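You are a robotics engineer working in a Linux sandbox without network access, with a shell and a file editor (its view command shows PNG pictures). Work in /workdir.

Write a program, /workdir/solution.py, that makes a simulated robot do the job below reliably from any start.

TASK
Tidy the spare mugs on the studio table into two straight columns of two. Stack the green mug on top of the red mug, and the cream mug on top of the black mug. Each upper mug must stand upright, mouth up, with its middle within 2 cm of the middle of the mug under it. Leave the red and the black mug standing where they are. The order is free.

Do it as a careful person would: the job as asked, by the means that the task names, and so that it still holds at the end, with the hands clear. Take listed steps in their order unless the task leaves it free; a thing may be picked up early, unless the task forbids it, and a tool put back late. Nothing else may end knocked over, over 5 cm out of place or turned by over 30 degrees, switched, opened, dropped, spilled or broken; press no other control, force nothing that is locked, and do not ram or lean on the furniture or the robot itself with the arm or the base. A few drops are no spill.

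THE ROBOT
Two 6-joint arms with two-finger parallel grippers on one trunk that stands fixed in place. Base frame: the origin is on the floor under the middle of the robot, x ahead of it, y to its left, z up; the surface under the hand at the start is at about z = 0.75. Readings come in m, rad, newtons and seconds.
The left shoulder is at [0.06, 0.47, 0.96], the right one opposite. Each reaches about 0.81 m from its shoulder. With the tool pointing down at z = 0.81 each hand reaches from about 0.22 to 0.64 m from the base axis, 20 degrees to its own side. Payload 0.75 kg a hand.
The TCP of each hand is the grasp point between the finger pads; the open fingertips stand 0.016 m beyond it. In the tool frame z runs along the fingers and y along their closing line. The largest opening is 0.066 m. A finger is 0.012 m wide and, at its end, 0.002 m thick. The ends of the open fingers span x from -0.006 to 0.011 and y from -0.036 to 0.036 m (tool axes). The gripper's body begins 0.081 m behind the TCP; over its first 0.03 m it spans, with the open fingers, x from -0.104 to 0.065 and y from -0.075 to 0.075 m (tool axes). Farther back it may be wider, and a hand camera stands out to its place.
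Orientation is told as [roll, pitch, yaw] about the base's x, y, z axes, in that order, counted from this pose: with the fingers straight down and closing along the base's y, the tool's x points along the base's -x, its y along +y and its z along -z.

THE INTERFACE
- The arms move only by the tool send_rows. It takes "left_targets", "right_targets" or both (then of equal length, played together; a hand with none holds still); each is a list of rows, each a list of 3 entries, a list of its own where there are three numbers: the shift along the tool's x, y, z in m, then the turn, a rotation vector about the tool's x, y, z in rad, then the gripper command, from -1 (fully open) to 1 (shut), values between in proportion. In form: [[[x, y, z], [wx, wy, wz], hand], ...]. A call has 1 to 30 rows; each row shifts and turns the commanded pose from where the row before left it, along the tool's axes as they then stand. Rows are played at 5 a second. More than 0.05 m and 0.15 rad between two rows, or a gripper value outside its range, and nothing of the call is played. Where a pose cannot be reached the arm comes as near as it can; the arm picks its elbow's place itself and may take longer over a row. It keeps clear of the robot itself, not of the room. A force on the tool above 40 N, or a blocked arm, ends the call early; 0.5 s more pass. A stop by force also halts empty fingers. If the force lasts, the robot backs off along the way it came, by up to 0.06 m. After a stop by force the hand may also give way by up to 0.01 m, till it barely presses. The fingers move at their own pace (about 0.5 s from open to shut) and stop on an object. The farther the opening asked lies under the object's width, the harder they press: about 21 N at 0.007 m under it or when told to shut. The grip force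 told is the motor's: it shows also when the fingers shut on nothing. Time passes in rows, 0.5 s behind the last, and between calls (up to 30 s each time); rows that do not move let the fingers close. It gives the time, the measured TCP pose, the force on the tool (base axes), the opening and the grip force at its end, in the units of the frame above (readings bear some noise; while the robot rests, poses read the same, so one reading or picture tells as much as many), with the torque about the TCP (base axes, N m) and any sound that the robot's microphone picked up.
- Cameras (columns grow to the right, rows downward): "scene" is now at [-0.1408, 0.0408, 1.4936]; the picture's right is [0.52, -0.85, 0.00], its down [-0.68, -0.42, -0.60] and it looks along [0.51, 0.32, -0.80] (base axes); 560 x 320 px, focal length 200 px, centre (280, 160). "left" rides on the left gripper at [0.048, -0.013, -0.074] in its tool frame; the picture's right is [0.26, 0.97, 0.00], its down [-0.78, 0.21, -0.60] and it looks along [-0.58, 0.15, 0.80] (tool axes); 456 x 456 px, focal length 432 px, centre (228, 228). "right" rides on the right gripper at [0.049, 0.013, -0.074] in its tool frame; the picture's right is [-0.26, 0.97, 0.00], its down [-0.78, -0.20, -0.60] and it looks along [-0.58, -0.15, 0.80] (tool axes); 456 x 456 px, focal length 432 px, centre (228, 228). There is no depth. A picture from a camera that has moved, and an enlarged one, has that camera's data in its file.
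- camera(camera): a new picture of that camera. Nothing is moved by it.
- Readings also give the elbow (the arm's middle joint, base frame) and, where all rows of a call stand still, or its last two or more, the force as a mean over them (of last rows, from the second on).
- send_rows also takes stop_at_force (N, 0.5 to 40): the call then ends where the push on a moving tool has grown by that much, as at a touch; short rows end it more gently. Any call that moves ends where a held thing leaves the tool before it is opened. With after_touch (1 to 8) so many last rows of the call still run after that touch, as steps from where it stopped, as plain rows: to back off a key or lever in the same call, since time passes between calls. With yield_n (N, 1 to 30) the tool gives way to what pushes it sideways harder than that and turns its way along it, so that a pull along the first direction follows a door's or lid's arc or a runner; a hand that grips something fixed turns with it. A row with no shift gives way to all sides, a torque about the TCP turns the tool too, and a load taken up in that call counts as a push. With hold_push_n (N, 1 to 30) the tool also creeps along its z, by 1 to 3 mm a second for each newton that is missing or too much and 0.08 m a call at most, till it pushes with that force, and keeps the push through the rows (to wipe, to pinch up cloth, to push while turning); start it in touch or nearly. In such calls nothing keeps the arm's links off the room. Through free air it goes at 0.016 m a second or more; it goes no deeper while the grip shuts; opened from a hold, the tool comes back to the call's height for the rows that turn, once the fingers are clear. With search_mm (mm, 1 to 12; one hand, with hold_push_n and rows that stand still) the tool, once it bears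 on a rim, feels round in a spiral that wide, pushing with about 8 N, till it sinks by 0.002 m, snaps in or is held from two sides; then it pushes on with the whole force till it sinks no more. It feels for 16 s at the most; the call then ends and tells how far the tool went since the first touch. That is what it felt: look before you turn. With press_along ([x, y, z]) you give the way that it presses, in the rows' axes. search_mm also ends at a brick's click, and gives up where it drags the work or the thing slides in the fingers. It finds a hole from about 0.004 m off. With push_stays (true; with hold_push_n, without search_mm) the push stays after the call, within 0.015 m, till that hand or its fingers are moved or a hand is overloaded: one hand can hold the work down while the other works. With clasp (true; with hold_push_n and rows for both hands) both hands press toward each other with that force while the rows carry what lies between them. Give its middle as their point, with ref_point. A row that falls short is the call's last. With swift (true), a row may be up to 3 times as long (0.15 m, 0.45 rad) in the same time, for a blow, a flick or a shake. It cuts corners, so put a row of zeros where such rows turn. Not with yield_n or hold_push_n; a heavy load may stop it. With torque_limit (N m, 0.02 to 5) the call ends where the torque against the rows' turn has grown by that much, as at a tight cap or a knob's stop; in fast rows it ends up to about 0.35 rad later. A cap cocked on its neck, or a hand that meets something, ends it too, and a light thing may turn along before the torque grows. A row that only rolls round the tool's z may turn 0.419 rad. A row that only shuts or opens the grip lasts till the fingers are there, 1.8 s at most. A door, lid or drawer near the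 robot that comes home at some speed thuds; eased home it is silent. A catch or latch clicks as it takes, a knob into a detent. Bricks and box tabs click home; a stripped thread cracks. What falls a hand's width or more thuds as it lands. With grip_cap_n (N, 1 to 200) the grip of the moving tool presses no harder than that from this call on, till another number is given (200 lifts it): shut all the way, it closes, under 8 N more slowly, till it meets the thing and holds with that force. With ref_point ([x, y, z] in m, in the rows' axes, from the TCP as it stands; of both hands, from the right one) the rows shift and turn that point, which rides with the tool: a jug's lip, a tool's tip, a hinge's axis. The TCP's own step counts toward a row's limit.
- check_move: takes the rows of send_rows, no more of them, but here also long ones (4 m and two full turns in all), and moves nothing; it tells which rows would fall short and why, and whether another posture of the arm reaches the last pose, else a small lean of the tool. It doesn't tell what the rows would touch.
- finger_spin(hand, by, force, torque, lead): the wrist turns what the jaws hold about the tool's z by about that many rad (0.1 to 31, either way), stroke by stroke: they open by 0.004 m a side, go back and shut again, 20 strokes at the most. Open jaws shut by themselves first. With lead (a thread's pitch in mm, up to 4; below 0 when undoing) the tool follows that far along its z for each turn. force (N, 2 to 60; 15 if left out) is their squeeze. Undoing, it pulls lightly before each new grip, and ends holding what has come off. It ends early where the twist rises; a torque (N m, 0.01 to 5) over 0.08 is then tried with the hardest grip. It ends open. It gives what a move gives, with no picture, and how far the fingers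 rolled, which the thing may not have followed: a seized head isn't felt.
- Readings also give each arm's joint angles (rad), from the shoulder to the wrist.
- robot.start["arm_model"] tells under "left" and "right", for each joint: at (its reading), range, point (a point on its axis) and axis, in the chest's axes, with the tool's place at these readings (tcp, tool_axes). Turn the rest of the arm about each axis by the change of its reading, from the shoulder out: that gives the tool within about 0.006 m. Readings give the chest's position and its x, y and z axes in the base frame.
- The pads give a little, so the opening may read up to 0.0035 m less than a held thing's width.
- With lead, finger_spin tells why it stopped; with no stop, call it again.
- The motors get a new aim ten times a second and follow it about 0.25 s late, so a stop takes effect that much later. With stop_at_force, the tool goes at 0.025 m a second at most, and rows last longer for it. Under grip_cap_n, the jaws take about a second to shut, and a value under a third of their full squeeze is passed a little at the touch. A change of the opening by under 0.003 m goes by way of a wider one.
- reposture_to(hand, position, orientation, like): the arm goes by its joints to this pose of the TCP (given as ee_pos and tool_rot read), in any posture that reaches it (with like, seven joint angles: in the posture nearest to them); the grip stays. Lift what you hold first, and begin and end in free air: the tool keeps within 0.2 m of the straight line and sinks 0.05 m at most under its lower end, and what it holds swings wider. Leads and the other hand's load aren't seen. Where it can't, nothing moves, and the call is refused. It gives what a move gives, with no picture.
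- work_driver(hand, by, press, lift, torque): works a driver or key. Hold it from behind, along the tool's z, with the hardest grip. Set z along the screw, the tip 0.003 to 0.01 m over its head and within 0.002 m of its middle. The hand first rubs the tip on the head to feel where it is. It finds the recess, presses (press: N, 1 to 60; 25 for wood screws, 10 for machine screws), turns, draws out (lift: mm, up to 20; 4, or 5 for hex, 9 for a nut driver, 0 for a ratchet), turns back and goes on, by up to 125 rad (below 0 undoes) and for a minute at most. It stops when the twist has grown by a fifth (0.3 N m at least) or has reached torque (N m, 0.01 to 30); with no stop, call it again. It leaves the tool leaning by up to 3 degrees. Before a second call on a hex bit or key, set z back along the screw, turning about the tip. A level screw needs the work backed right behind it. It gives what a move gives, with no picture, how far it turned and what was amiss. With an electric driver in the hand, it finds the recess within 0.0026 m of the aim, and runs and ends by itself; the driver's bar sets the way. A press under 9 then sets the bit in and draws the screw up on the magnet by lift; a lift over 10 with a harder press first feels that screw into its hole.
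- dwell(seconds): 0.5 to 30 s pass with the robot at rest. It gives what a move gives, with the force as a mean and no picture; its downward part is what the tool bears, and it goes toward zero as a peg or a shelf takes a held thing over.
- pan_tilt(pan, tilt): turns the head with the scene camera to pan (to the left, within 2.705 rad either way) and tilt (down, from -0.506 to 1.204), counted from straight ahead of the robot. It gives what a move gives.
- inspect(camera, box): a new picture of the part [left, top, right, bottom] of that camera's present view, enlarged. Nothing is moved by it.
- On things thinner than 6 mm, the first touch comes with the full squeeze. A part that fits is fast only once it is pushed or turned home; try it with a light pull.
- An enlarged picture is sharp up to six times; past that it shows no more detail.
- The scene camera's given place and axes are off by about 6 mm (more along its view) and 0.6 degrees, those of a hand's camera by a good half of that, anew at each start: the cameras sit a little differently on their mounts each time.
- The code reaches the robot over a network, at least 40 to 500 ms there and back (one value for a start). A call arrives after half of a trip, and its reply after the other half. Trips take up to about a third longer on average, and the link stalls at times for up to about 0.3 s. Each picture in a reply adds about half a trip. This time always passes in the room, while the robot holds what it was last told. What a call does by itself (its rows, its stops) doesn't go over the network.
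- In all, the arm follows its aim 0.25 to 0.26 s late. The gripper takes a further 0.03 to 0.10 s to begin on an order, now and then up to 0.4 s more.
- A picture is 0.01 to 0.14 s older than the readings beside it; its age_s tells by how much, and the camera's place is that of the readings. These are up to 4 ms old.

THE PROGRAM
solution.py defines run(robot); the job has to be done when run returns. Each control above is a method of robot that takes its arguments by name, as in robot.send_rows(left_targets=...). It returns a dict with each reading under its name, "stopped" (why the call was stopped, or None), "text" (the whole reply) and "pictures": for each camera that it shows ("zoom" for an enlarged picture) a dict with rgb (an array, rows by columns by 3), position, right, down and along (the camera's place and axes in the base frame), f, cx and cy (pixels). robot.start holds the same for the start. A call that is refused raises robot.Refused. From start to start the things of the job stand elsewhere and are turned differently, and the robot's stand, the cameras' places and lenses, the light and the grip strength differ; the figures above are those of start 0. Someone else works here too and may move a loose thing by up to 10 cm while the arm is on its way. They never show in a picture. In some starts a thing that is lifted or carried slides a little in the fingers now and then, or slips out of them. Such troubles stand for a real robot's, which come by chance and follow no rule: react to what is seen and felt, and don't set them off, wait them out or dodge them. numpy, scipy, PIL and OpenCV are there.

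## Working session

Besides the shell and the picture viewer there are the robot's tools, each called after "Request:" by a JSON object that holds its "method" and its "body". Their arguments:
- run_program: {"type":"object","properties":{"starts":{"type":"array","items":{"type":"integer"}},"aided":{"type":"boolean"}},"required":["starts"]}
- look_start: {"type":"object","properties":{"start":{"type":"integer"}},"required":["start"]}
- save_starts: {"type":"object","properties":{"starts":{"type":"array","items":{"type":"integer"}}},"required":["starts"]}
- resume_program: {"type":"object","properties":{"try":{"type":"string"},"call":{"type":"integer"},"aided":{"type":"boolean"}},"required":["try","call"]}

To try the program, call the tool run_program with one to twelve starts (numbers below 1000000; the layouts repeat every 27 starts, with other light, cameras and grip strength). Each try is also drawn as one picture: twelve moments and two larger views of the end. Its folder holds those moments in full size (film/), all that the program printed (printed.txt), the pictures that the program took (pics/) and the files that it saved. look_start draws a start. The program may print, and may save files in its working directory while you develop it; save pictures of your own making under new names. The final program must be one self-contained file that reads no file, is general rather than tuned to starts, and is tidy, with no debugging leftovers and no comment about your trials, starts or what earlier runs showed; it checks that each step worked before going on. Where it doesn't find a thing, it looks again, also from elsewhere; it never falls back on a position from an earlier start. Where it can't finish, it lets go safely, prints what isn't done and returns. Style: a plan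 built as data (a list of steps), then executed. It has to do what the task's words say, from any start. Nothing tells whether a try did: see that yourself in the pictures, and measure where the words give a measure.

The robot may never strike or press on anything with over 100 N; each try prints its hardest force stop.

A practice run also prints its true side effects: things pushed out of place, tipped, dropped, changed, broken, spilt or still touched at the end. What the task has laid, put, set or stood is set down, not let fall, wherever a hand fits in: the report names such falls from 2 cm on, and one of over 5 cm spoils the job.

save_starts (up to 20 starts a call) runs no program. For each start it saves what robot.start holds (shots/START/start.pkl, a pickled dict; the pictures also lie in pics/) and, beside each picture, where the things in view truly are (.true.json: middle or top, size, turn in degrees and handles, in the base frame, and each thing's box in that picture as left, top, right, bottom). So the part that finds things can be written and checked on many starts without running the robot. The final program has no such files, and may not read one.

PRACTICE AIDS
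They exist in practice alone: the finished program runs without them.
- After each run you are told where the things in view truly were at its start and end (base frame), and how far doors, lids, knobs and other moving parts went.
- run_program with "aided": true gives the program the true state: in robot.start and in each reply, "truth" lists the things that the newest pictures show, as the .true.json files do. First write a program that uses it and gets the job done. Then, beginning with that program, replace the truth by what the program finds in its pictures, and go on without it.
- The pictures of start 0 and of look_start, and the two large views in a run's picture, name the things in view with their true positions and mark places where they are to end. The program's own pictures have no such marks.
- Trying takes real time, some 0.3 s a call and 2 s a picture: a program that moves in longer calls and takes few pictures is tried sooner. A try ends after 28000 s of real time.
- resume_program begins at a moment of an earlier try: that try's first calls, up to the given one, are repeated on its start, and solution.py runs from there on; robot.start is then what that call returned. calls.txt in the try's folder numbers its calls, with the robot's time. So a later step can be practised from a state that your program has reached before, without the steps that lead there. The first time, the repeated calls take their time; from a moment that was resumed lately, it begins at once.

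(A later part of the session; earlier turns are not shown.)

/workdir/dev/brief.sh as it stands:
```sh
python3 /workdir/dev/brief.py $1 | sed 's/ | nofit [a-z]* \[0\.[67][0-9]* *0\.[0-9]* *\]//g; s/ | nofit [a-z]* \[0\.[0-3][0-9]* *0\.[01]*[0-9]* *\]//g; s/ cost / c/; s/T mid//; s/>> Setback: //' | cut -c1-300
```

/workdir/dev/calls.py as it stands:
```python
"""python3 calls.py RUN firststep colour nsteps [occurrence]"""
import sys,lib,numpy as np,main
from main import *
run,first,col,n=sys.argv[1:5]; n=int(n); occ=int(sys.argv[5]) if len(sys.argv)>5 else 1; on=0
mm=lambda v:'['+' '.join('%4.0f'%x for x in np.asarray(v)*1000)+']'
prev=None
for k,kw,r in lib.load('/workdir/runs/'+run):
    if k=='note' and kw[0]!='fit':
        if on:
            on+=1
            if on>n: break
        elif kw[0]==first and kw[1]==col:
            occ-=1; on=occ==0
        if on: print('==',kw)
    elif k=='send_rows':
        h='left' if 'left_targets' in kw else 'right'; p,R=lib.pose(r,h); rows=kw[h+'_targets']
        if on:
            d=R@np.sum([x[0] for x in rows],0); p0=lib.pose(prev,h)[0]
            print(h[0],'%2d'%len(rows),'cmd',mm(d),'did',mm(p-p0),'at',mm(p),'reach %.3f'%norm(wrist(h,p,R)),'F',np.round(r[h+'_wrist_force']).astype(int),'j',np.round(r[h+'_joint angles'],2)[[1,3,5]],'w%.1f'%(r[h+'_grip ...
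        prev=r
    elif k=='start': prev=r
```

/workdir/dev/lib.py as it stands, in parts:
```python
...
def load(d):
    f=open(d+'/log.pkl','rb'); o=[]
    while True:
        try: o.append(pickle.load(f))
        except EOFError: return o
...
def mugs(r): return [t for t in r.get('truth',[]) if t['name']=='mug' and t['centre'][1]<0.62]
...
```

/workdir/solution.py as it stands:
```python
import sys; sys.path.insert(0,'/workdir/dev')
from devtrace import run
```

Request:
{"method": "run_program", "body": {"starts": [34,41,3,5,9,10], "aided": true}}

```text
start 34: the program ran to its end; ended at 223 s after 259 calls; force stops 0; side effects: mug tipped; mug is still touched; picture: runs/015_start34/film.png
truly, at the start (base frame, m): mug middle [0.417, 0.252, 0.797], turned -90.0 degrees; mug middle [0.28, 0.187, 0.797], turned 164.0 degrees; mug middle [0.289, -0.219, 0.797], turned -90.0 degrees; mug middle [0.439, 0.027, 0.797], turned -15.0 degrees; guest boom swivel middle [0.554, 0.271, 0.847], turned to -0.0 degrees (shut 0.0, open 40.0); host boom swivel middle [0.564, -0.087, 0.847], turned to -0.0 degrees (shut 0.0, open 40.0); sticky notes middle [0.58, 0.385, 0.755], turned -84.0 degrees; highlighter middle [0.552, 0.519, 0.758], turned 8.0 degrees; index card middle [0.58, 0.1, 0.75], its own corners [[0.539, 0.161, 0.75], [0.545, 0.035, 0.75], [0.621, 0.039, 0.75], [0.615, 0.165, 0.75]], 100% lying open; marker pen middle [0.61, 0.51, 0.758], turned -5.0 degrees; guest boom arm middle [0.81, 0.316, 0.948], turned to -0.0 degrees (shut 0.0, open 45.0); highlighter cap middle [0.546, 0.566, 0.759], turned 8.0 degrees; binder clip middle [0.56, -0.19, 0.758], turned -70.0 degrees
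truly, at the end (base frame, m): mug middle [0.279, 0.187, 0.889], turned 164.0 degrees; mug middle [0.28, 0.187, 0.797], turned 164.0 degrees; mug middle [0.224, -0.103, 0.803], turned -147.0 degrees; mug middle [0.439, 0.027, 0.797], turned -15.0 degrees; host fader middle [0.39, -0.585, 0.788], slid to 0.06 (shut 0.0, open 0.06); guest fader middle [0.39, -0.535, 0.788], slid to 0.06 (shut 0.0, open 0.06); host mute button middle [0.422, -0.585, 0.783], slid to -0.0 (shut 0.0, open 0.002); guest mute button middle [0.422, -0.535, 0.783], slid to -0.0 (shut 0.0, open 0.002); jingle button middle [0.422, -0.635, 0.783], slid to -0.0 (shut 0.0, open 0.002); host gain knob middle [0.463, -0.585, 0.789], turned to 135.0 degrees (shut 0.0, open 270.0); guest gain knob middle [0.463, -0.535, 0.789], turned to 135.0 degrees (shut 0.0, open 270.0); record button middle [0.333, -0.685, 0.783], slid to -0.0 (shut 0.0, open 0.002); headphone volume knob middle [0.4, -0.7, 0.789], turned to 135.0 degrees (shut 0.0, open 270.0); memory card middle [0.455, -0.7, 0.796], turned -90.0 degrees; stop button middle [0.333, -0.72, 0.783], slid to -0.0 (shut 0.0, open 0.002); headphone plug middle [0.4, -0.745, 0.791], turned -90.0 degrees
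truly, parts that move: guest boom swivel turns from 0 (shut) to 40 (open) degrees: -0 at the start, -0 to -0 on the way, -0 at the end; host boom swivel turns from 0 (shut) to 40 (open) degrees: -0 at the start, -0 to -0 on the way, -0 at the end; guest boom arm turns from 0 (shut) to 45 (open) degrees: -0 at the start, -0 to -0 on the way, -0 at the end; dial turns from 0 (shut) to 355 (open) degrees: 0 at the start, 0 to 0 on the way, 0 at the end; headphone volume knob turns from 0 (shut) to 270 (open) degrees: 135 at the start, 135 to 135 on the way, 135 at the end; guest fader slides from 0 (shut) to 60 (open) mm: 60 at the start, 60 to 60 on the way, 60 at the end; guest mute button slides from 0 (shut) to 2 (open) mm: -0 at the start, -0 to -0 on the way, -0 at the end; host fader slides from 0 (shut) to 60 (open) mm: 60 at the start, 60 to 60 on the way, 60 at the end
Setback: the fingers do not hold the mug's wall.
Setback: no standing cream mug is in sight.
Setback: no standing cream mug is in sight.
Setback: no standing cream mug is in sight.
Setback: no standing cream mug is in sight.
Setback: no standing cream mug is in sight.
green on red: done
cream on black: NOT done

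start 41: the program ran to its end; ended at 135 s after 99 calls; force stops 0; side effects: none; picture: runs/015_start41/film.png
truly, at the start (base frame, m): mug middle [0.289, 0.208, 0.797], turned -90.0 degrees; mug middle [0.339, -0.042, 0.797], turned 161.0 degrees; mug middle [0.231, -0.255, 0.797], turned -90.0 degrees; mug middle [0.345, -0.191, 0.797], turned -110.0 degrees; guest boom swivel middle [0.454, 0.121, 0.847], turned to -0.0 degrees (shut 0.0, open 40.0); sticky notes middle [0.48, 0.235, 0.755], turned -84.0 degrees; index card middle [0.48, -0.05, 0.75], its own corners [[0.439, 0.011, 0.75], [0.445, -0.115, 0.75], [0.521, -0.111, 0.75], [0.515, 0.015, 0.75]], 100% lying open; host boom swivel middle [0.464, -0.237, 0.847], turned to -0.0 degrees (shut 0.0, open 40.0); guest boom arm middle [0.71, 0.166, 0.948], turned to -0.0 degrees (shut 0.0, open 45.0); highlighter middle [0.452, 0.369, 0.758], turned 8.0 degrees; marker pen middle [0.51, 0.36, 0.758], turned -5.0 degrees; highlighter cap middle [0.446, 0.416, 0.759], turned 8.0 degrees; marker pen cap middle [0.515, 0.407, 0.759], turned -5.0 degrees; binder clip middle [0.46, -0.34, 0.758], turned -70.0 degrees
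truly, at the end (base frame, m): mug middle [0.339, -0.042, 0.889], turned 160.0 degrees; mug middle [0.339, -0.042, 0.797], turned 161.0 degrees; mug middle [0.342, -0.189, 0.889], turned -122.0 degrees; mug middle [0.345, -0.191, 0.797], turned -110.0 degrees; dial middle [0.33, 0.58, 0.798], turned to 0.0 degrees (shut 0.0, open 355.0); host boom swivel middle [0.464, -0.237, 0.847], turned to -0.0 degrees (shut 0.0, open 40.0); kitchen timer middle [0.33, 0.58, 0.767], turned -80.0 degrees; highlighter cap middle [0.446, 0.416, 0.759], turned 8.0 degrees; sponge middle [0.46, 0.5, 0.766]; memory card middle [0.446, -0.502, 0.751], turned -98.0 degrees; binder clip middle [0.46, -0.34, 0.758], turned -70.0 degrees; highlighter middle [0.452, 0.369, 0.758], turned 8.0 degrees; memory card middle [0.441, -0.547, 0.751], turned -78.0 degrees; guest gain knob middle [0.363, -0.685, 0.789], turned to 135.0 degrees (shut 0.0, open 270.0); marker pen cap middle [0.515, 0.407, 0.759], turned -5.0 degrees; guest fader middle [0.29, -0.685, 0.788], slid to 0.06 (shut 0.0, open 0.06)
truly, parts that move: guest boom swivel turns from 0 (shut) to 40 (open) degrees: -0 at the start, -0 to -0 on the way, -0 at the end; host boom swivel turns from 0 (shut) to 40 (open) degrees: -0 at the start, -0 to -0 on the way, -0 at the end; guest boom arm turns from 0 (shut) to 45 (open) degrees: -0 at the start, -0 to -0 on the way, -0 at the end; dial turns from 0 (shut) to 355 (open) degrees: 0 at the start, 0 to 0 on the way, 0 at the end; guest gain knob turns from 0 (shut) to 270 (open) degrees: 135 at the start, 135 to 135 on the way, 135 at the end; guest fader slides from 0 (shut) to 60 (open) mm: 60 at the start, 60 to 60 on the way, 60 at the end; host boom arm turns from 0 (shut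) to 45 (open) degrees: -0 at the start, -0 to -0 on the way, -0 at the end; host gain knob turns from 0 (shut) to 270 (open) degrees: 135 at the start, 135 to 135 on the way, 135 at the end
green on red: done
cream on black: done

start 3: the program ran to its end; ended at 177 s after 109 calls; force stops 0; side effects: none; picture: runs/015_start3/film.png
truly, at the start (base frame, m): mug middle [0.389, 0.298, 0.797], turned -90.0 degrees; mug middle [0.284, 0.144, 0.797], turned 153.0 degrees; mug middle [0.294, -0.179, 0.797], turned -90.0 degrees; mug middle [0.295, 0.002, 0.797], turned 82.0 degrees; guest boom swivel middle [0.504, 0.221, 0.847], turned to -0.0 degrees (shut 0.0, open 40.0); host boom swivel middle [0.514, -0.137, 0.847], turned to -0.0 degrees (shut 0.0, open 40.0); sticky notes middle [0.53, 0.335, 0.755], turned -84.0 degrees; index card middle [0.53, 0.05, 0.75], its own corners [[0.489, 0.111, 0.75], [0.495, -0.016, 0.75], [0.571, -0.012, 0.75], [0.565, 0.115, 0.75]], 100% lying open; highlighter middle [0.502, 0.469, 0.758], turned 8.0 degrees; marker pen middle [0.56, 0.46, 0.758], turned -5.0 degrees; guest boom arm middle [0.76, 0.266, 0.948], turned to -0.0 degrees (shut 0.0, open 45.0); binder clip middle [0.51, -0.24, 0.758], turned -70.0 degrees; highlighter cap middle [0.496, 0.516, 0.759], turned 8.0 degrees
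truly, at the end (base frame, m): mug middle [0.285, 0.146, 0.889], turned 149.0 degrees; mug middle [0.284, 0.144, 0.797], turned 153.0 degrees; mug middle [0.299, 0.001, 0.889], turned 70.0 degrees; mug middle [0.295, 0.002, 0.797], turned 82.0 degrees; guest fader middle [0.34, -0.585, 0.788], slid to 0.06 (shut 0.0, open 0.06); guest mute button middle [0.372, -0.585, 0.783], slid to -0.0 (shut 0.0, open 0.002); guest gain knob middle [0.413, -0.585, 0.789], turned to 135.0 degrees (shut 0.0, open 270.0); host fader middle [0.34, -0.635, 0.788], slid to 0.06 (shut 0.0, open 0.06); host mute button middle [0.372, -0.635, 0.783], slid to -0.0 (shut 0.0, open 0.002); host gain knob middle [0.413, -0.635, 0.789], turned to 135.0 degrees (shut 0.0, open 270.0); memory card middle [0.491, -0.447, 0.751], turned -78.0 degrees; memory card middle [0.496, -0.402, 0.751], turned -98.0 degrees; highlighter middle [0.502, 0.469, 0.758], turned 8.0 degrees; highlighter cap middle [0.496, 0.516, 0.759], turned 8.0 degrees; guest boom swivel middle [0.504, 0.221, 0.847], turned to -0.0 degrees (shut 0.0, open 40.0); dial middle [0.38, 0.68, 0.798], turned to 0.0 degrees (shut 0.0, open 355.0)
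truly, parts that move: guest boom swivel turns from 0 (shut) to 40 (open) degrees: -0 at the start, -0 to -0 on the way, -0 at the end; host boom swivel turns from 0 (shut) to 40 (open) degrees: -0 at the start, -0 to -0 on the way, -0 at the end; guest boom arm turns from 0 (shut) to 45 (open) degrees: -0 at the start, -0 to -0 on the way, -0 at the end; dial turns from 0 (shut) to 355 (open) degrees: 0 at the start, 0 to 0 on the way, 0 at the end; guest fader slides from 0 (shut) to 60 (open) mm: 60 at the start, 60 to 60 on the way, 60 at the end; guest gain knob turns from 0 (shut) to 270 (open) degrees: 135 at the start, 135 to 135 on the way, 135 at the end; host fader slides from 0 (shut) to 60 (open) mm: 60 at the start, 60 to 60 on the way, 60 at the end; host gain knob turns from 0 (shut) to 270 (open) degrees: 135 at the start, 135 to 135 on the way, 135 at the end
green on red: done
cream on black: done

start 5: the program ran to its end; ended at 203 s after 117 calls; force stops 0; side effects: none; picture: runs/015_start5/film.png
truly, at the start (base frame, m): mug middle [0.301, 0.241, 0.797], turned -90.0 degrees; mug middle [0.29, 0.086, 0.797], turned -13.0 degrees; mug middle [0.23, -0.115, 0.797], turned -90.0 degrees; mug middle [0.335, -0.041, 0.797], turned 92.0 degrees; host boom swivel middle [0.464, -0.137, 0.847], turned to -0.0 degrees (shut 0.0, open 40.0); guest boom swivel middle [0.454, 0.221, 0.847], turned to -0.0 degrees (shut 0.0, open 40.0); index card middle [0.48, 0.05, 0.75], its own corners [[0.439, 0.111, 0.75], [0.445, -0.015, 0.75], [0.521, -0.012, 0.75], [0.515, 0.115, 0.75]], 100% lying open; binder clip middle [0.46, -0.24, 0.758], turned -70.0 degrees; sticky notes middle [0.48, 0.335, 0.755], turned -84.0 degrees
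truly, at the end (base frame, m): mug middle [0.291, 0.09, 0.889], turned 1.0 degrees; mug middle [0.29, 0.086, 0.797], turned -13.0 degrees; mug middle [0.336, -0.041, 0.889], turned 89.0 degrees; mug middle [0.335, -0.041, 0.797], turned 92.0 degrees; guest gain knob middle [0.363, -0.585, 0.789], turned to 135.0 degrees (shut 0.0, open 270.0); guest fader middle [0.29, -0.585, 0.788], slid to 0.06 (shut 0.0, open 0.06); guest mute button middle [0.322, -0.585, 0.783], slid to -0.0 (shut 0.0, open 0.002); memory card middle [0.441, -0.447, 0.751], turned -78.0 degrees; highlighter middle [0.452, 0.469, 0.758], turned 8.0 degrees; host gain knob middle [0.363, -0.635, 0.789], turned to 135.0 degrees (shut 0.0, open 270.0); host fader middle [0.29, -0.635, 0.788], slid to 0.06 (shut 0.0, open 0.06); guest boom swivel middle [0.454, 0.221, 0.847], turned to -0.0 degrees (shut 0.0, open 40.0); memory card middle [0.446, -0.402, 0.751], turned -98.0 degrees; highlighter cap middle [0.446, 0.516, 0.759], turned 8.0 degrees; host mute button middle [0.322, -0.635, 0.783], slid to -0.0 (shut 0.0, open 0.002); recording console cord middle [0.454, -0.534, 0.758]
truly, parts that move: host boom swivel turns from 0 (shut) to 40 (open) degrees: -0 at the start, -0 to -0 on the way, -0 at the end; guest boom swivel turns from 0 (shut) to 40 (open) degrees: -0 at the start, -0 to -0 on the way, -0 at the end; dial turns from 0 (shut) to 355 (open) degrees: 0 at the start, 0 to 0 on the way, 0 at the end; guest fader slides from 0 (shut) to 60 (open) mm: 60 at the start, 60 to 60 on the way, 60 at the end; guest gain knob turns from 0 (shut) to 270 (open) degrees: 135 at the start, 135 to 135 on the way, 135 at the end; host fader slides from 0 (shut) to 60 (open) mm: 60 at the start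, 60 to 60 on the way, 60 at the end; host gain knob turns from 0 (shut) to 270 (open) degrees: 135 at the start, 135 to 135 on the way, 135 at the end; guest mute button slides from 0 (shut) to 2 (open) mm: -0 at the start, -0 to -0 on the way, -0 at the end
Setback: the cream mug is no longer at the fingers.
green on red: done
cream on black: done

start 9: the program ran to its end; ended at 122 s after 94 calls; force stops 0; side effects: none; picture: runs/015_start9/film.png
truly, at the start (base frame, m): mug middle [0.301, 0.316, 0.797], turned -90.0 degrees; mug middle [0.364, 0.128, 0.797], turned -131.0 degrees; mug middle [0.353, -0.308, 0.797], turned -90.0 degrees; mug middle [0.261, -0.127, 0.797], turned 179.0 degrees; host boom swivel middle [0.464, -0.137, 0.847], turned to -0.0 degrees (shut 0.0, open 40.0); guest boom swivel middle [0.454, 0.221, 0.847], turned to -0.0 degrees (shut 0.0, open 40.0); binder clip middle [0.46, -0.24, 0.758], turned -70.0 degrees; index card middle [0.48, 0.05, 0.75], its own corners [[0.439, 0.111, 0.75], [0.445, -0.015, 0.75], [0.521, -0.011, 0.75], [0.515, 0.115, 0.75]], 100% lying open; pen middle [0.53, -0.31, 0.755], turned -86.0 degrees; host boom arm middle [0.716, -0.155, 0.939], turned to -0.0 degrees (shut 0.0, open 45.0); memory card middle [0.446, -0.402, 0.751], turned -98.0 degrees; sticky notes middle [0.48, 0.335, 0.755], turned -84.0 degrees; memory card middle [0.441, -0.447, 0.751], turned -78.0 degrees; guest boom arm middle [0.71, 0.266, 0.948], turned to -0.0 degrees (shut 0.0, open 45.0); recording console plug middle [0.533, -0.496, 0.755], turned -90.0 degrees; highlighter middle [0.452, 0.469, 0.758], turned 8.0 degrees
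truly, at the end (base frame, m): mug middle [0.363, 0.129, 0.889], turned -135.0 degrees; mug middle [0.364, 0.128, 0.797], turned -132.0 degrees; mug middle [0.261, -0.124, 0.889], turned 171.0 degrees; mug middle [0.261, -0.127, 0.797], turned 178.0 degrees; guest gain knob middle [0.363, -0.585, 0.789], turned to 135.0 degrees (shut 0.0, open 270.0); guest fader middle [0.29, -0.585, 0.788], slid to 0.06 (shut 0.0, open 0.06); guest mute button middle [0.322, -0.585, 0.783], slid to -0.0 (shut 0.0, open 0.002); memory card middle [0.441, -0.447, 0.751], turned -78.0 degrees; highlighter middle [0.452, 0.469, 0.758], turned 8.0 degrees; memory card middle [0.446, -0.402, 0.751], turned -98.0 degrees; highlighter cap middle [0.446, 0.516, 0.759], turned 8.0 degrees; host gain knob middle [0.363, -0.635, 0.789], turned to 135.0 degrees (shut 0.0, open 270.0); guest boom swivel middle [0.454, 0.221, 0.847], turned to -0.0 degrees (shut 0.0, open 40.0); host fader middle [0.29, -0.635, 0.788], slid to 0.06 (shut 0.0, open 0.06); recording console cord middle [0.454, -0.534, 0.758]; dial middle [0.33, 0.68, 0.798], turned to 0.0 degrees (shut 0.0, open 355.0)
truly, parts that move: host boom swivel turns from 0 (shut) to 40 (open) degrees: -0 at the start, -0 to -0 on the way, -0 at the end; guest boom swivel turns from 0 (shut) to 40 (open) degrees: -0 at the start, -0 to -0 on the way, -0 at the end; host boom arm turns from 0 (shut) to 45 (open) degrees: -0 at the start, -0 to -0 on the way, -0 at the end; guest boom arm turns from 0 (shut) to 45 (open) degrees: -0 at the start, -0 to -0 on the way, -0 at the end; dial turns from 0 (shut) to 355 (open) degrees: 0 at the start, 0 to 0 on the way, 0 at the end; guest gain knob turns from 0 (shut) to 270 (open) degrees: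 135 at the start, 135 to 135 on the way, 135 at the end; guest fader slides from 0 (shut) to 60 (open) mm: 60 at the start, 60 to 60 on the way, 60 at the end; host gain knob turns from 0 (shut) to 270 (open) degrees: 135 at the start, 135 to 135 on the way, 135 at the end
green on red: done
cream on black: done

start 10: the program ran to its end; ended at 126 s after 98 calls; force stops 0; side effects: none; picture: runs/015_start10/film.png
truly, at the start (base frame, m): mug middle [0.381, 0.208, 0.797], turned -90.0 degrees; mug middle [0.267, 0.065, 0.797], turned -96.0 degrees; mug middle [0.265, -0.321, 0.797], turned -90.0 degrees; mug middle [0.322, -0.121, 0.797], turned 163.0 degrees; guest boom swivel middle [0.454, 0.171, 0.847], turned to -0.0 degrees (shut 0.0, open 40.0); index card middle [0.48, 0.0, 0.75], its own corners [[0.439, 0.061, 0.75], [0.445, -0.065, 0.75], [0.521, -0.062, 0.75], [0.515, 0.065, 0.75]], 100% lying open; host boom swivel middle [0.464, -0.187, 0.847], turned to -0.0 degrees (shut 0.0, open 40.0); sticky notes middle [0.48, 0.285, 0.755], turned -84.0 degrees; guest boom arm middle [0.71, 0.216, 0.948], turned to -0.0 degrees (shut 0.0, open 45.0); binder clip middle [0.46, -0.29, 0.758], turned -70.0 degrees; highlighter middle [0.452, 0.419, 0.758], turned 8.0 degrees; marker pen middle [0.51, 0.41, 0.758], turned -5.0 degrees
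truly, at the end (base frame, m): mug middle [0.266, 0.065, 0.889], turned -102.0 degrees; mug middle [0.267, 0.065, 0.797], turned -96.0 degrees; mug middle [0.322, -0.122, 0.889], turned 167.0 degrees; mug middle [0.322, -0.121, 0.797], turned 163.0 degrees; dial middle [0.33, 0.63, 0.798], turned to 0.0 degrees (shut 0.0, open 355.0); highlighter cap middle [0.446, 0.466, 0.759], turned 8.0 degrees; highlighter middle [0.452, 0.419, 0.758], turned 8.0 degrees; memory card middle [0.446, -0.452, 0.751], turned -98.0 degrees; memory card middle [0.441, -0.497, 0.751], turned -78.0 degrees; guest gain knob middle [0.363, -0.635, 0.789], turned to 135.0 degrees (shut 0.0, open 270.0); guest fader middle [0.29, -0.635, 0.788], slid to 0.06 (shut 0.0, open 0.06); guest mute button middle [0.322, -0.635, 0.783], slid to -0.0 (shut 0.0, open 0.002); sponge middle [0.46, 0.55, 0.766]; kitchen timer middle [0.33, 0.63, 0.767], turned -80.0 degrees; binder clip middle [0.46, -0.29, 0.758], turned -70.0 degrees; marker pen cap middle [0.515, 0.457, 0.759], turned -5.0 degrees
truly, parts that move: guest boom swivel turns from 0 (shut) to 40 (open) degrees: -0 at the start, -0 to -0 on the way, -0 at the end; host boom swivel turns from 0 (shut) to 40 (open) degrees: -0 at the start, -0 to -0 on the way, -0 at the end; guest boom arm turns from 0 (shut) to 45 (open) degrees: -0 at the start, -0 to -0 on the way, -0 at the end; dial turns from 0 (shut) to 355 (open) degrees: 0 at the start, 0 to 0 on the way, 0 at the end; guest fader slides from 0 (shut) to 60 (open) mm: 60 at the start, 60 to 60 on the way, 60 at the end; guest gain knob turns from 0 (shut) to 270 (open) degrees: 135 at the start, 135 to 135 on the way, 135 at the end; guest mute button slides from 0 (shut) to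 2 (open) mm: -0 at the start, -0 to -0 on the way, -0 at the end; host boom arm turns from 0 (shut) to 45 (open) degrees: -0 at the start, -0 to -0 on the way, -0 at the end
green on red: done
cream on black: done
```

```bash
/workdir/dev/brief.sh 015
```

```text
# 015_start3
  green left c0.1 spot -90 lean 0 twist 0 | carry z61.5 tilt 1 | lineups 4 | seat [0.0 -0.7 0.3] | end [0.4 0.9 0.5] tilt 2
  cream right c0.6 spot -90 lean 0 twist -10 | carry z63.5 tilt 7 | lineups 3 | seat [-0.1 1.2 3.0] | end [0.2 -0.0 0.5] tilt 0
# 015_start5
  green left c1.5 spot -60 lean 0 twist 10 | carry z60.5 tilt 4 | lineups 2 | seat [-0.1 -0.8 0.5] | end [0.5 -0.6 0.5] tilt 0
  cream right c1.3 spot 180 lean 0 twist 10 | (grip) the cream mug is no longer at the fingers.
  cream right c1.3 spot 180 lean 0 twist 10 | carry z52.5 tilt 6 | lineups 3 | seat [0.7 1.1 0.3] | end [0.0 -0.0 0.5] tilt 0
# 015_start9
  green left c0.7 spot 160 lean 0 twist 0 | carry z51.5 tilt 3 | lineups 3 | seat [0.7 -0.6 0.2] | end [-0.3 0.3 0.5] tilt 0
  cream right c0.7 spot -140 lean 0 twist 0 | carry z60.5 tilt 1 | lineups 1 | seat [0.3 -0.2 -0.0] | end [-0.2 0.7 0.5] tilt 0
# 015_start10
  green left c0.7 spot 160 lean 0 twist 0 | carry z53.5 tilt 3 | lineups 3 | seat [0.1 -0.4 0.2] | end [0.9 -0.3 0.5] tilt 0
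  cream right c0.7 spot -160 lean 0 twist 0 | carry z51.5 tilt 3 | lineups 2 | seat [-0.1 0.0 -0.4] | end [0.3 0.3 0.5] tilt 1
# 015_start34
  green left c0.1 spot -90 lean 0 twist 0 | carry z61.5 tilt 6 | lineups 5 | seat [-2.0 -0.2 1.7] | end [-1.0 0.0 0.5] tilt 1
  cream right c4.3 spot -150 lean -15 twist 0 | (lift) the fingers do not hold the mug's wall.
  cream  | (prepare) no standing cream mug is in sight.
  cream  | (prepare) no standing cream mug is in sight.
  cream  | (prepare) no standing cream mug is in sight.
  cream  | (prepare) no standing cream mug is in sight.
  cream  | (prepare) no standing cream mug is in sight. | (prepare) >> cream on black: NOT done
# 015_start41
  green left c2.2 spot -90 lean 10 twist 0 | carry z59.5 tilt 4 | lineups 3 | seat [-0.7 0.2 0.3] | end [-0.1 -0.3 0.5] tilt 0
  cream right c0.8 spot 160 lean 0 twist -10 | carry z56.5 tilt 4 | lineups 2 | seat [-0.4 -0.1 -0.6] | end [0.5 0.3 0.5] tilt 0
```

```bash
cd /workdir; sed -n '/prepare cream/,/MISSING/p' runs/015_start34/out.txt | grep -v nofit | head -14 | cut -c1-150; cd dev; python3 calls.py 015_start34 grip cream 2 | head -10 | cut -c1-150; python3 - <<'E'
import lib,pickle,numpy as np
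from PIL import Image
L=lib.load('/workdir/runs/015_start34'); seen=0
for i,(k,kw,r) in enumerate(L):
    if k=='note' and kw[:2]==('lift','cream'): seen=i
    if seen and seen<i<seen+9 and r.get('truth'): print(k,r.get('clock'),[(t['centre'],t['tilt']) for t in lib.mugs(r) if t['centre'][1]<0.0], [x for x in r['text'].split('\n') if 'sound' in x or 'thud' in x])
    if seen and k=='inspect' and kw['box'][2]-kw['box'][0]>200: Image.fromarray(r['pictures']['zoom']['rgb']).save('/workdir/view/a.png'); print(r['pictures']['zoom']['rgb'].shape); break
E
```

```text
== prepare cream black t=77
   right cost 4.3 spot -150 lean -15 twist 0
== approach cream black t=83
   offset [   3.3   12.7    3.9] skew [ 0.5 -2.4]
== grip cream black t=88
   confirm 0.90 [  -1.8    1.4   -0.3]
   confirm 0.84 [  -0.7   -0.7    0.3]
   w 0.0040 T mid[-137.9 -229.2  -89.5] tilt 3
== lift cream black t=95
>> Setback: the fingers do not hold the mug's wall.
   survey green [  -0.9   -0.7    1.3] tilt 0.8 yaws 162 163 T mid[  -1.0    0.0    0.5] tilt 1 164.0 164.0
   MISSING {'cream'}
== prepare cream black t=122
>> Setback: no standing cream mug is in sight.
== ('grip', 'cream', 'black')
r 10 cmd [  42   79  -50] did [  40   75  -55] at [ 263 -166  884] reach 0.341 F [ -6 -11   1] j [0.07 2.14 0.72] w39.9 
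r  9 cmd [  -1    5  -57] did [   3   11  -53] at [ 266 -155  830] reach 0.335 F [2 0 5] j [0.22 2.17 0.54] w39.9 
r  2 cmd [  -4   -7   -8] did [  -4   -6   -7] at [ 262 -161  823] reach 0.326 F [3 4 7] j [0.22 2.2  0.5 ] w39.9 
r  1 cmd [   0    0    0] did [  -0   -0   -1] at [ 261 -162  822] reach 0.324 F [2 4 7] j [0.22 2.21 0.5 ] w4.0 
== ('lift', 'cream', 'black')
r 10 cmd [   2    3  140] did [  -5   -7  123] at [ 256 -168  945] reach 0.367 F [  0   0 -13] j [-0.04  2.04  0.96] w3.9 
r  2 cmd [   5    6   17] did [   5    7   20] at [ 262 -162  965] reach 0.375 F [  0  -1 -10] j [-0.07  2.    0.97] w0.0 
r  1 cmd [   0    0    0] did [   0    0    2] at [ 262 -162  967] reach 0.376 F [ 0 -1 -9] j [-0.07  2.    0.97] w39.8 
r  8 cmd [   1    1   70] did [   0    2   67] at [ 262 -160 1034] reach 0.417 F [ 0  1 -9] j [-0.12  1.82  1.2 ] w39.8 
send_rows 98.0 [([0.278, -0.224, 0.921], 4)] []
send_rows 99.0 [([0.245, -0.146, 0.818], 40)] ['heard: thud']
send_rows 100.0 [([0.224, -0.102, 0.803], 89)] []
send_rows 102.1 [([0.224, -0.102, 0.803], 89)] []
send_rows 107.3 [([0.224, -0.102, 0.803], 89)] []
send_rows 110.2 [([0.224, -0.102, 0.803], 89)] []
inspect None [([0.224, -0.102, 0.803], 89)] []
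(320, 560, 3)
```

View /workdir/view/a.png

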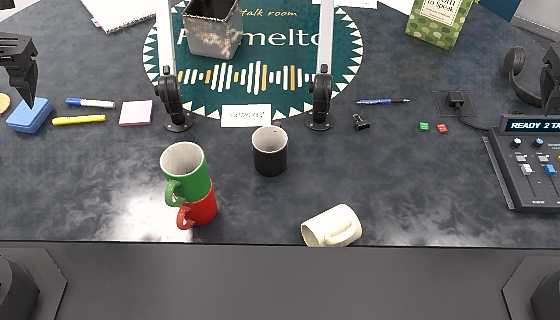

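```bash
cd /workdir; cp solution.py dev/stub.py; cp dev/main.py solution.py; cp dev/main.py dev/main_v3.py; python3 -c "import solution"; awk 'length>120{print FILENAME": "FNR": "length}' solution.py; wc -l solution.py
```

```text
solution.py: 881: 121
934 solution.py
```

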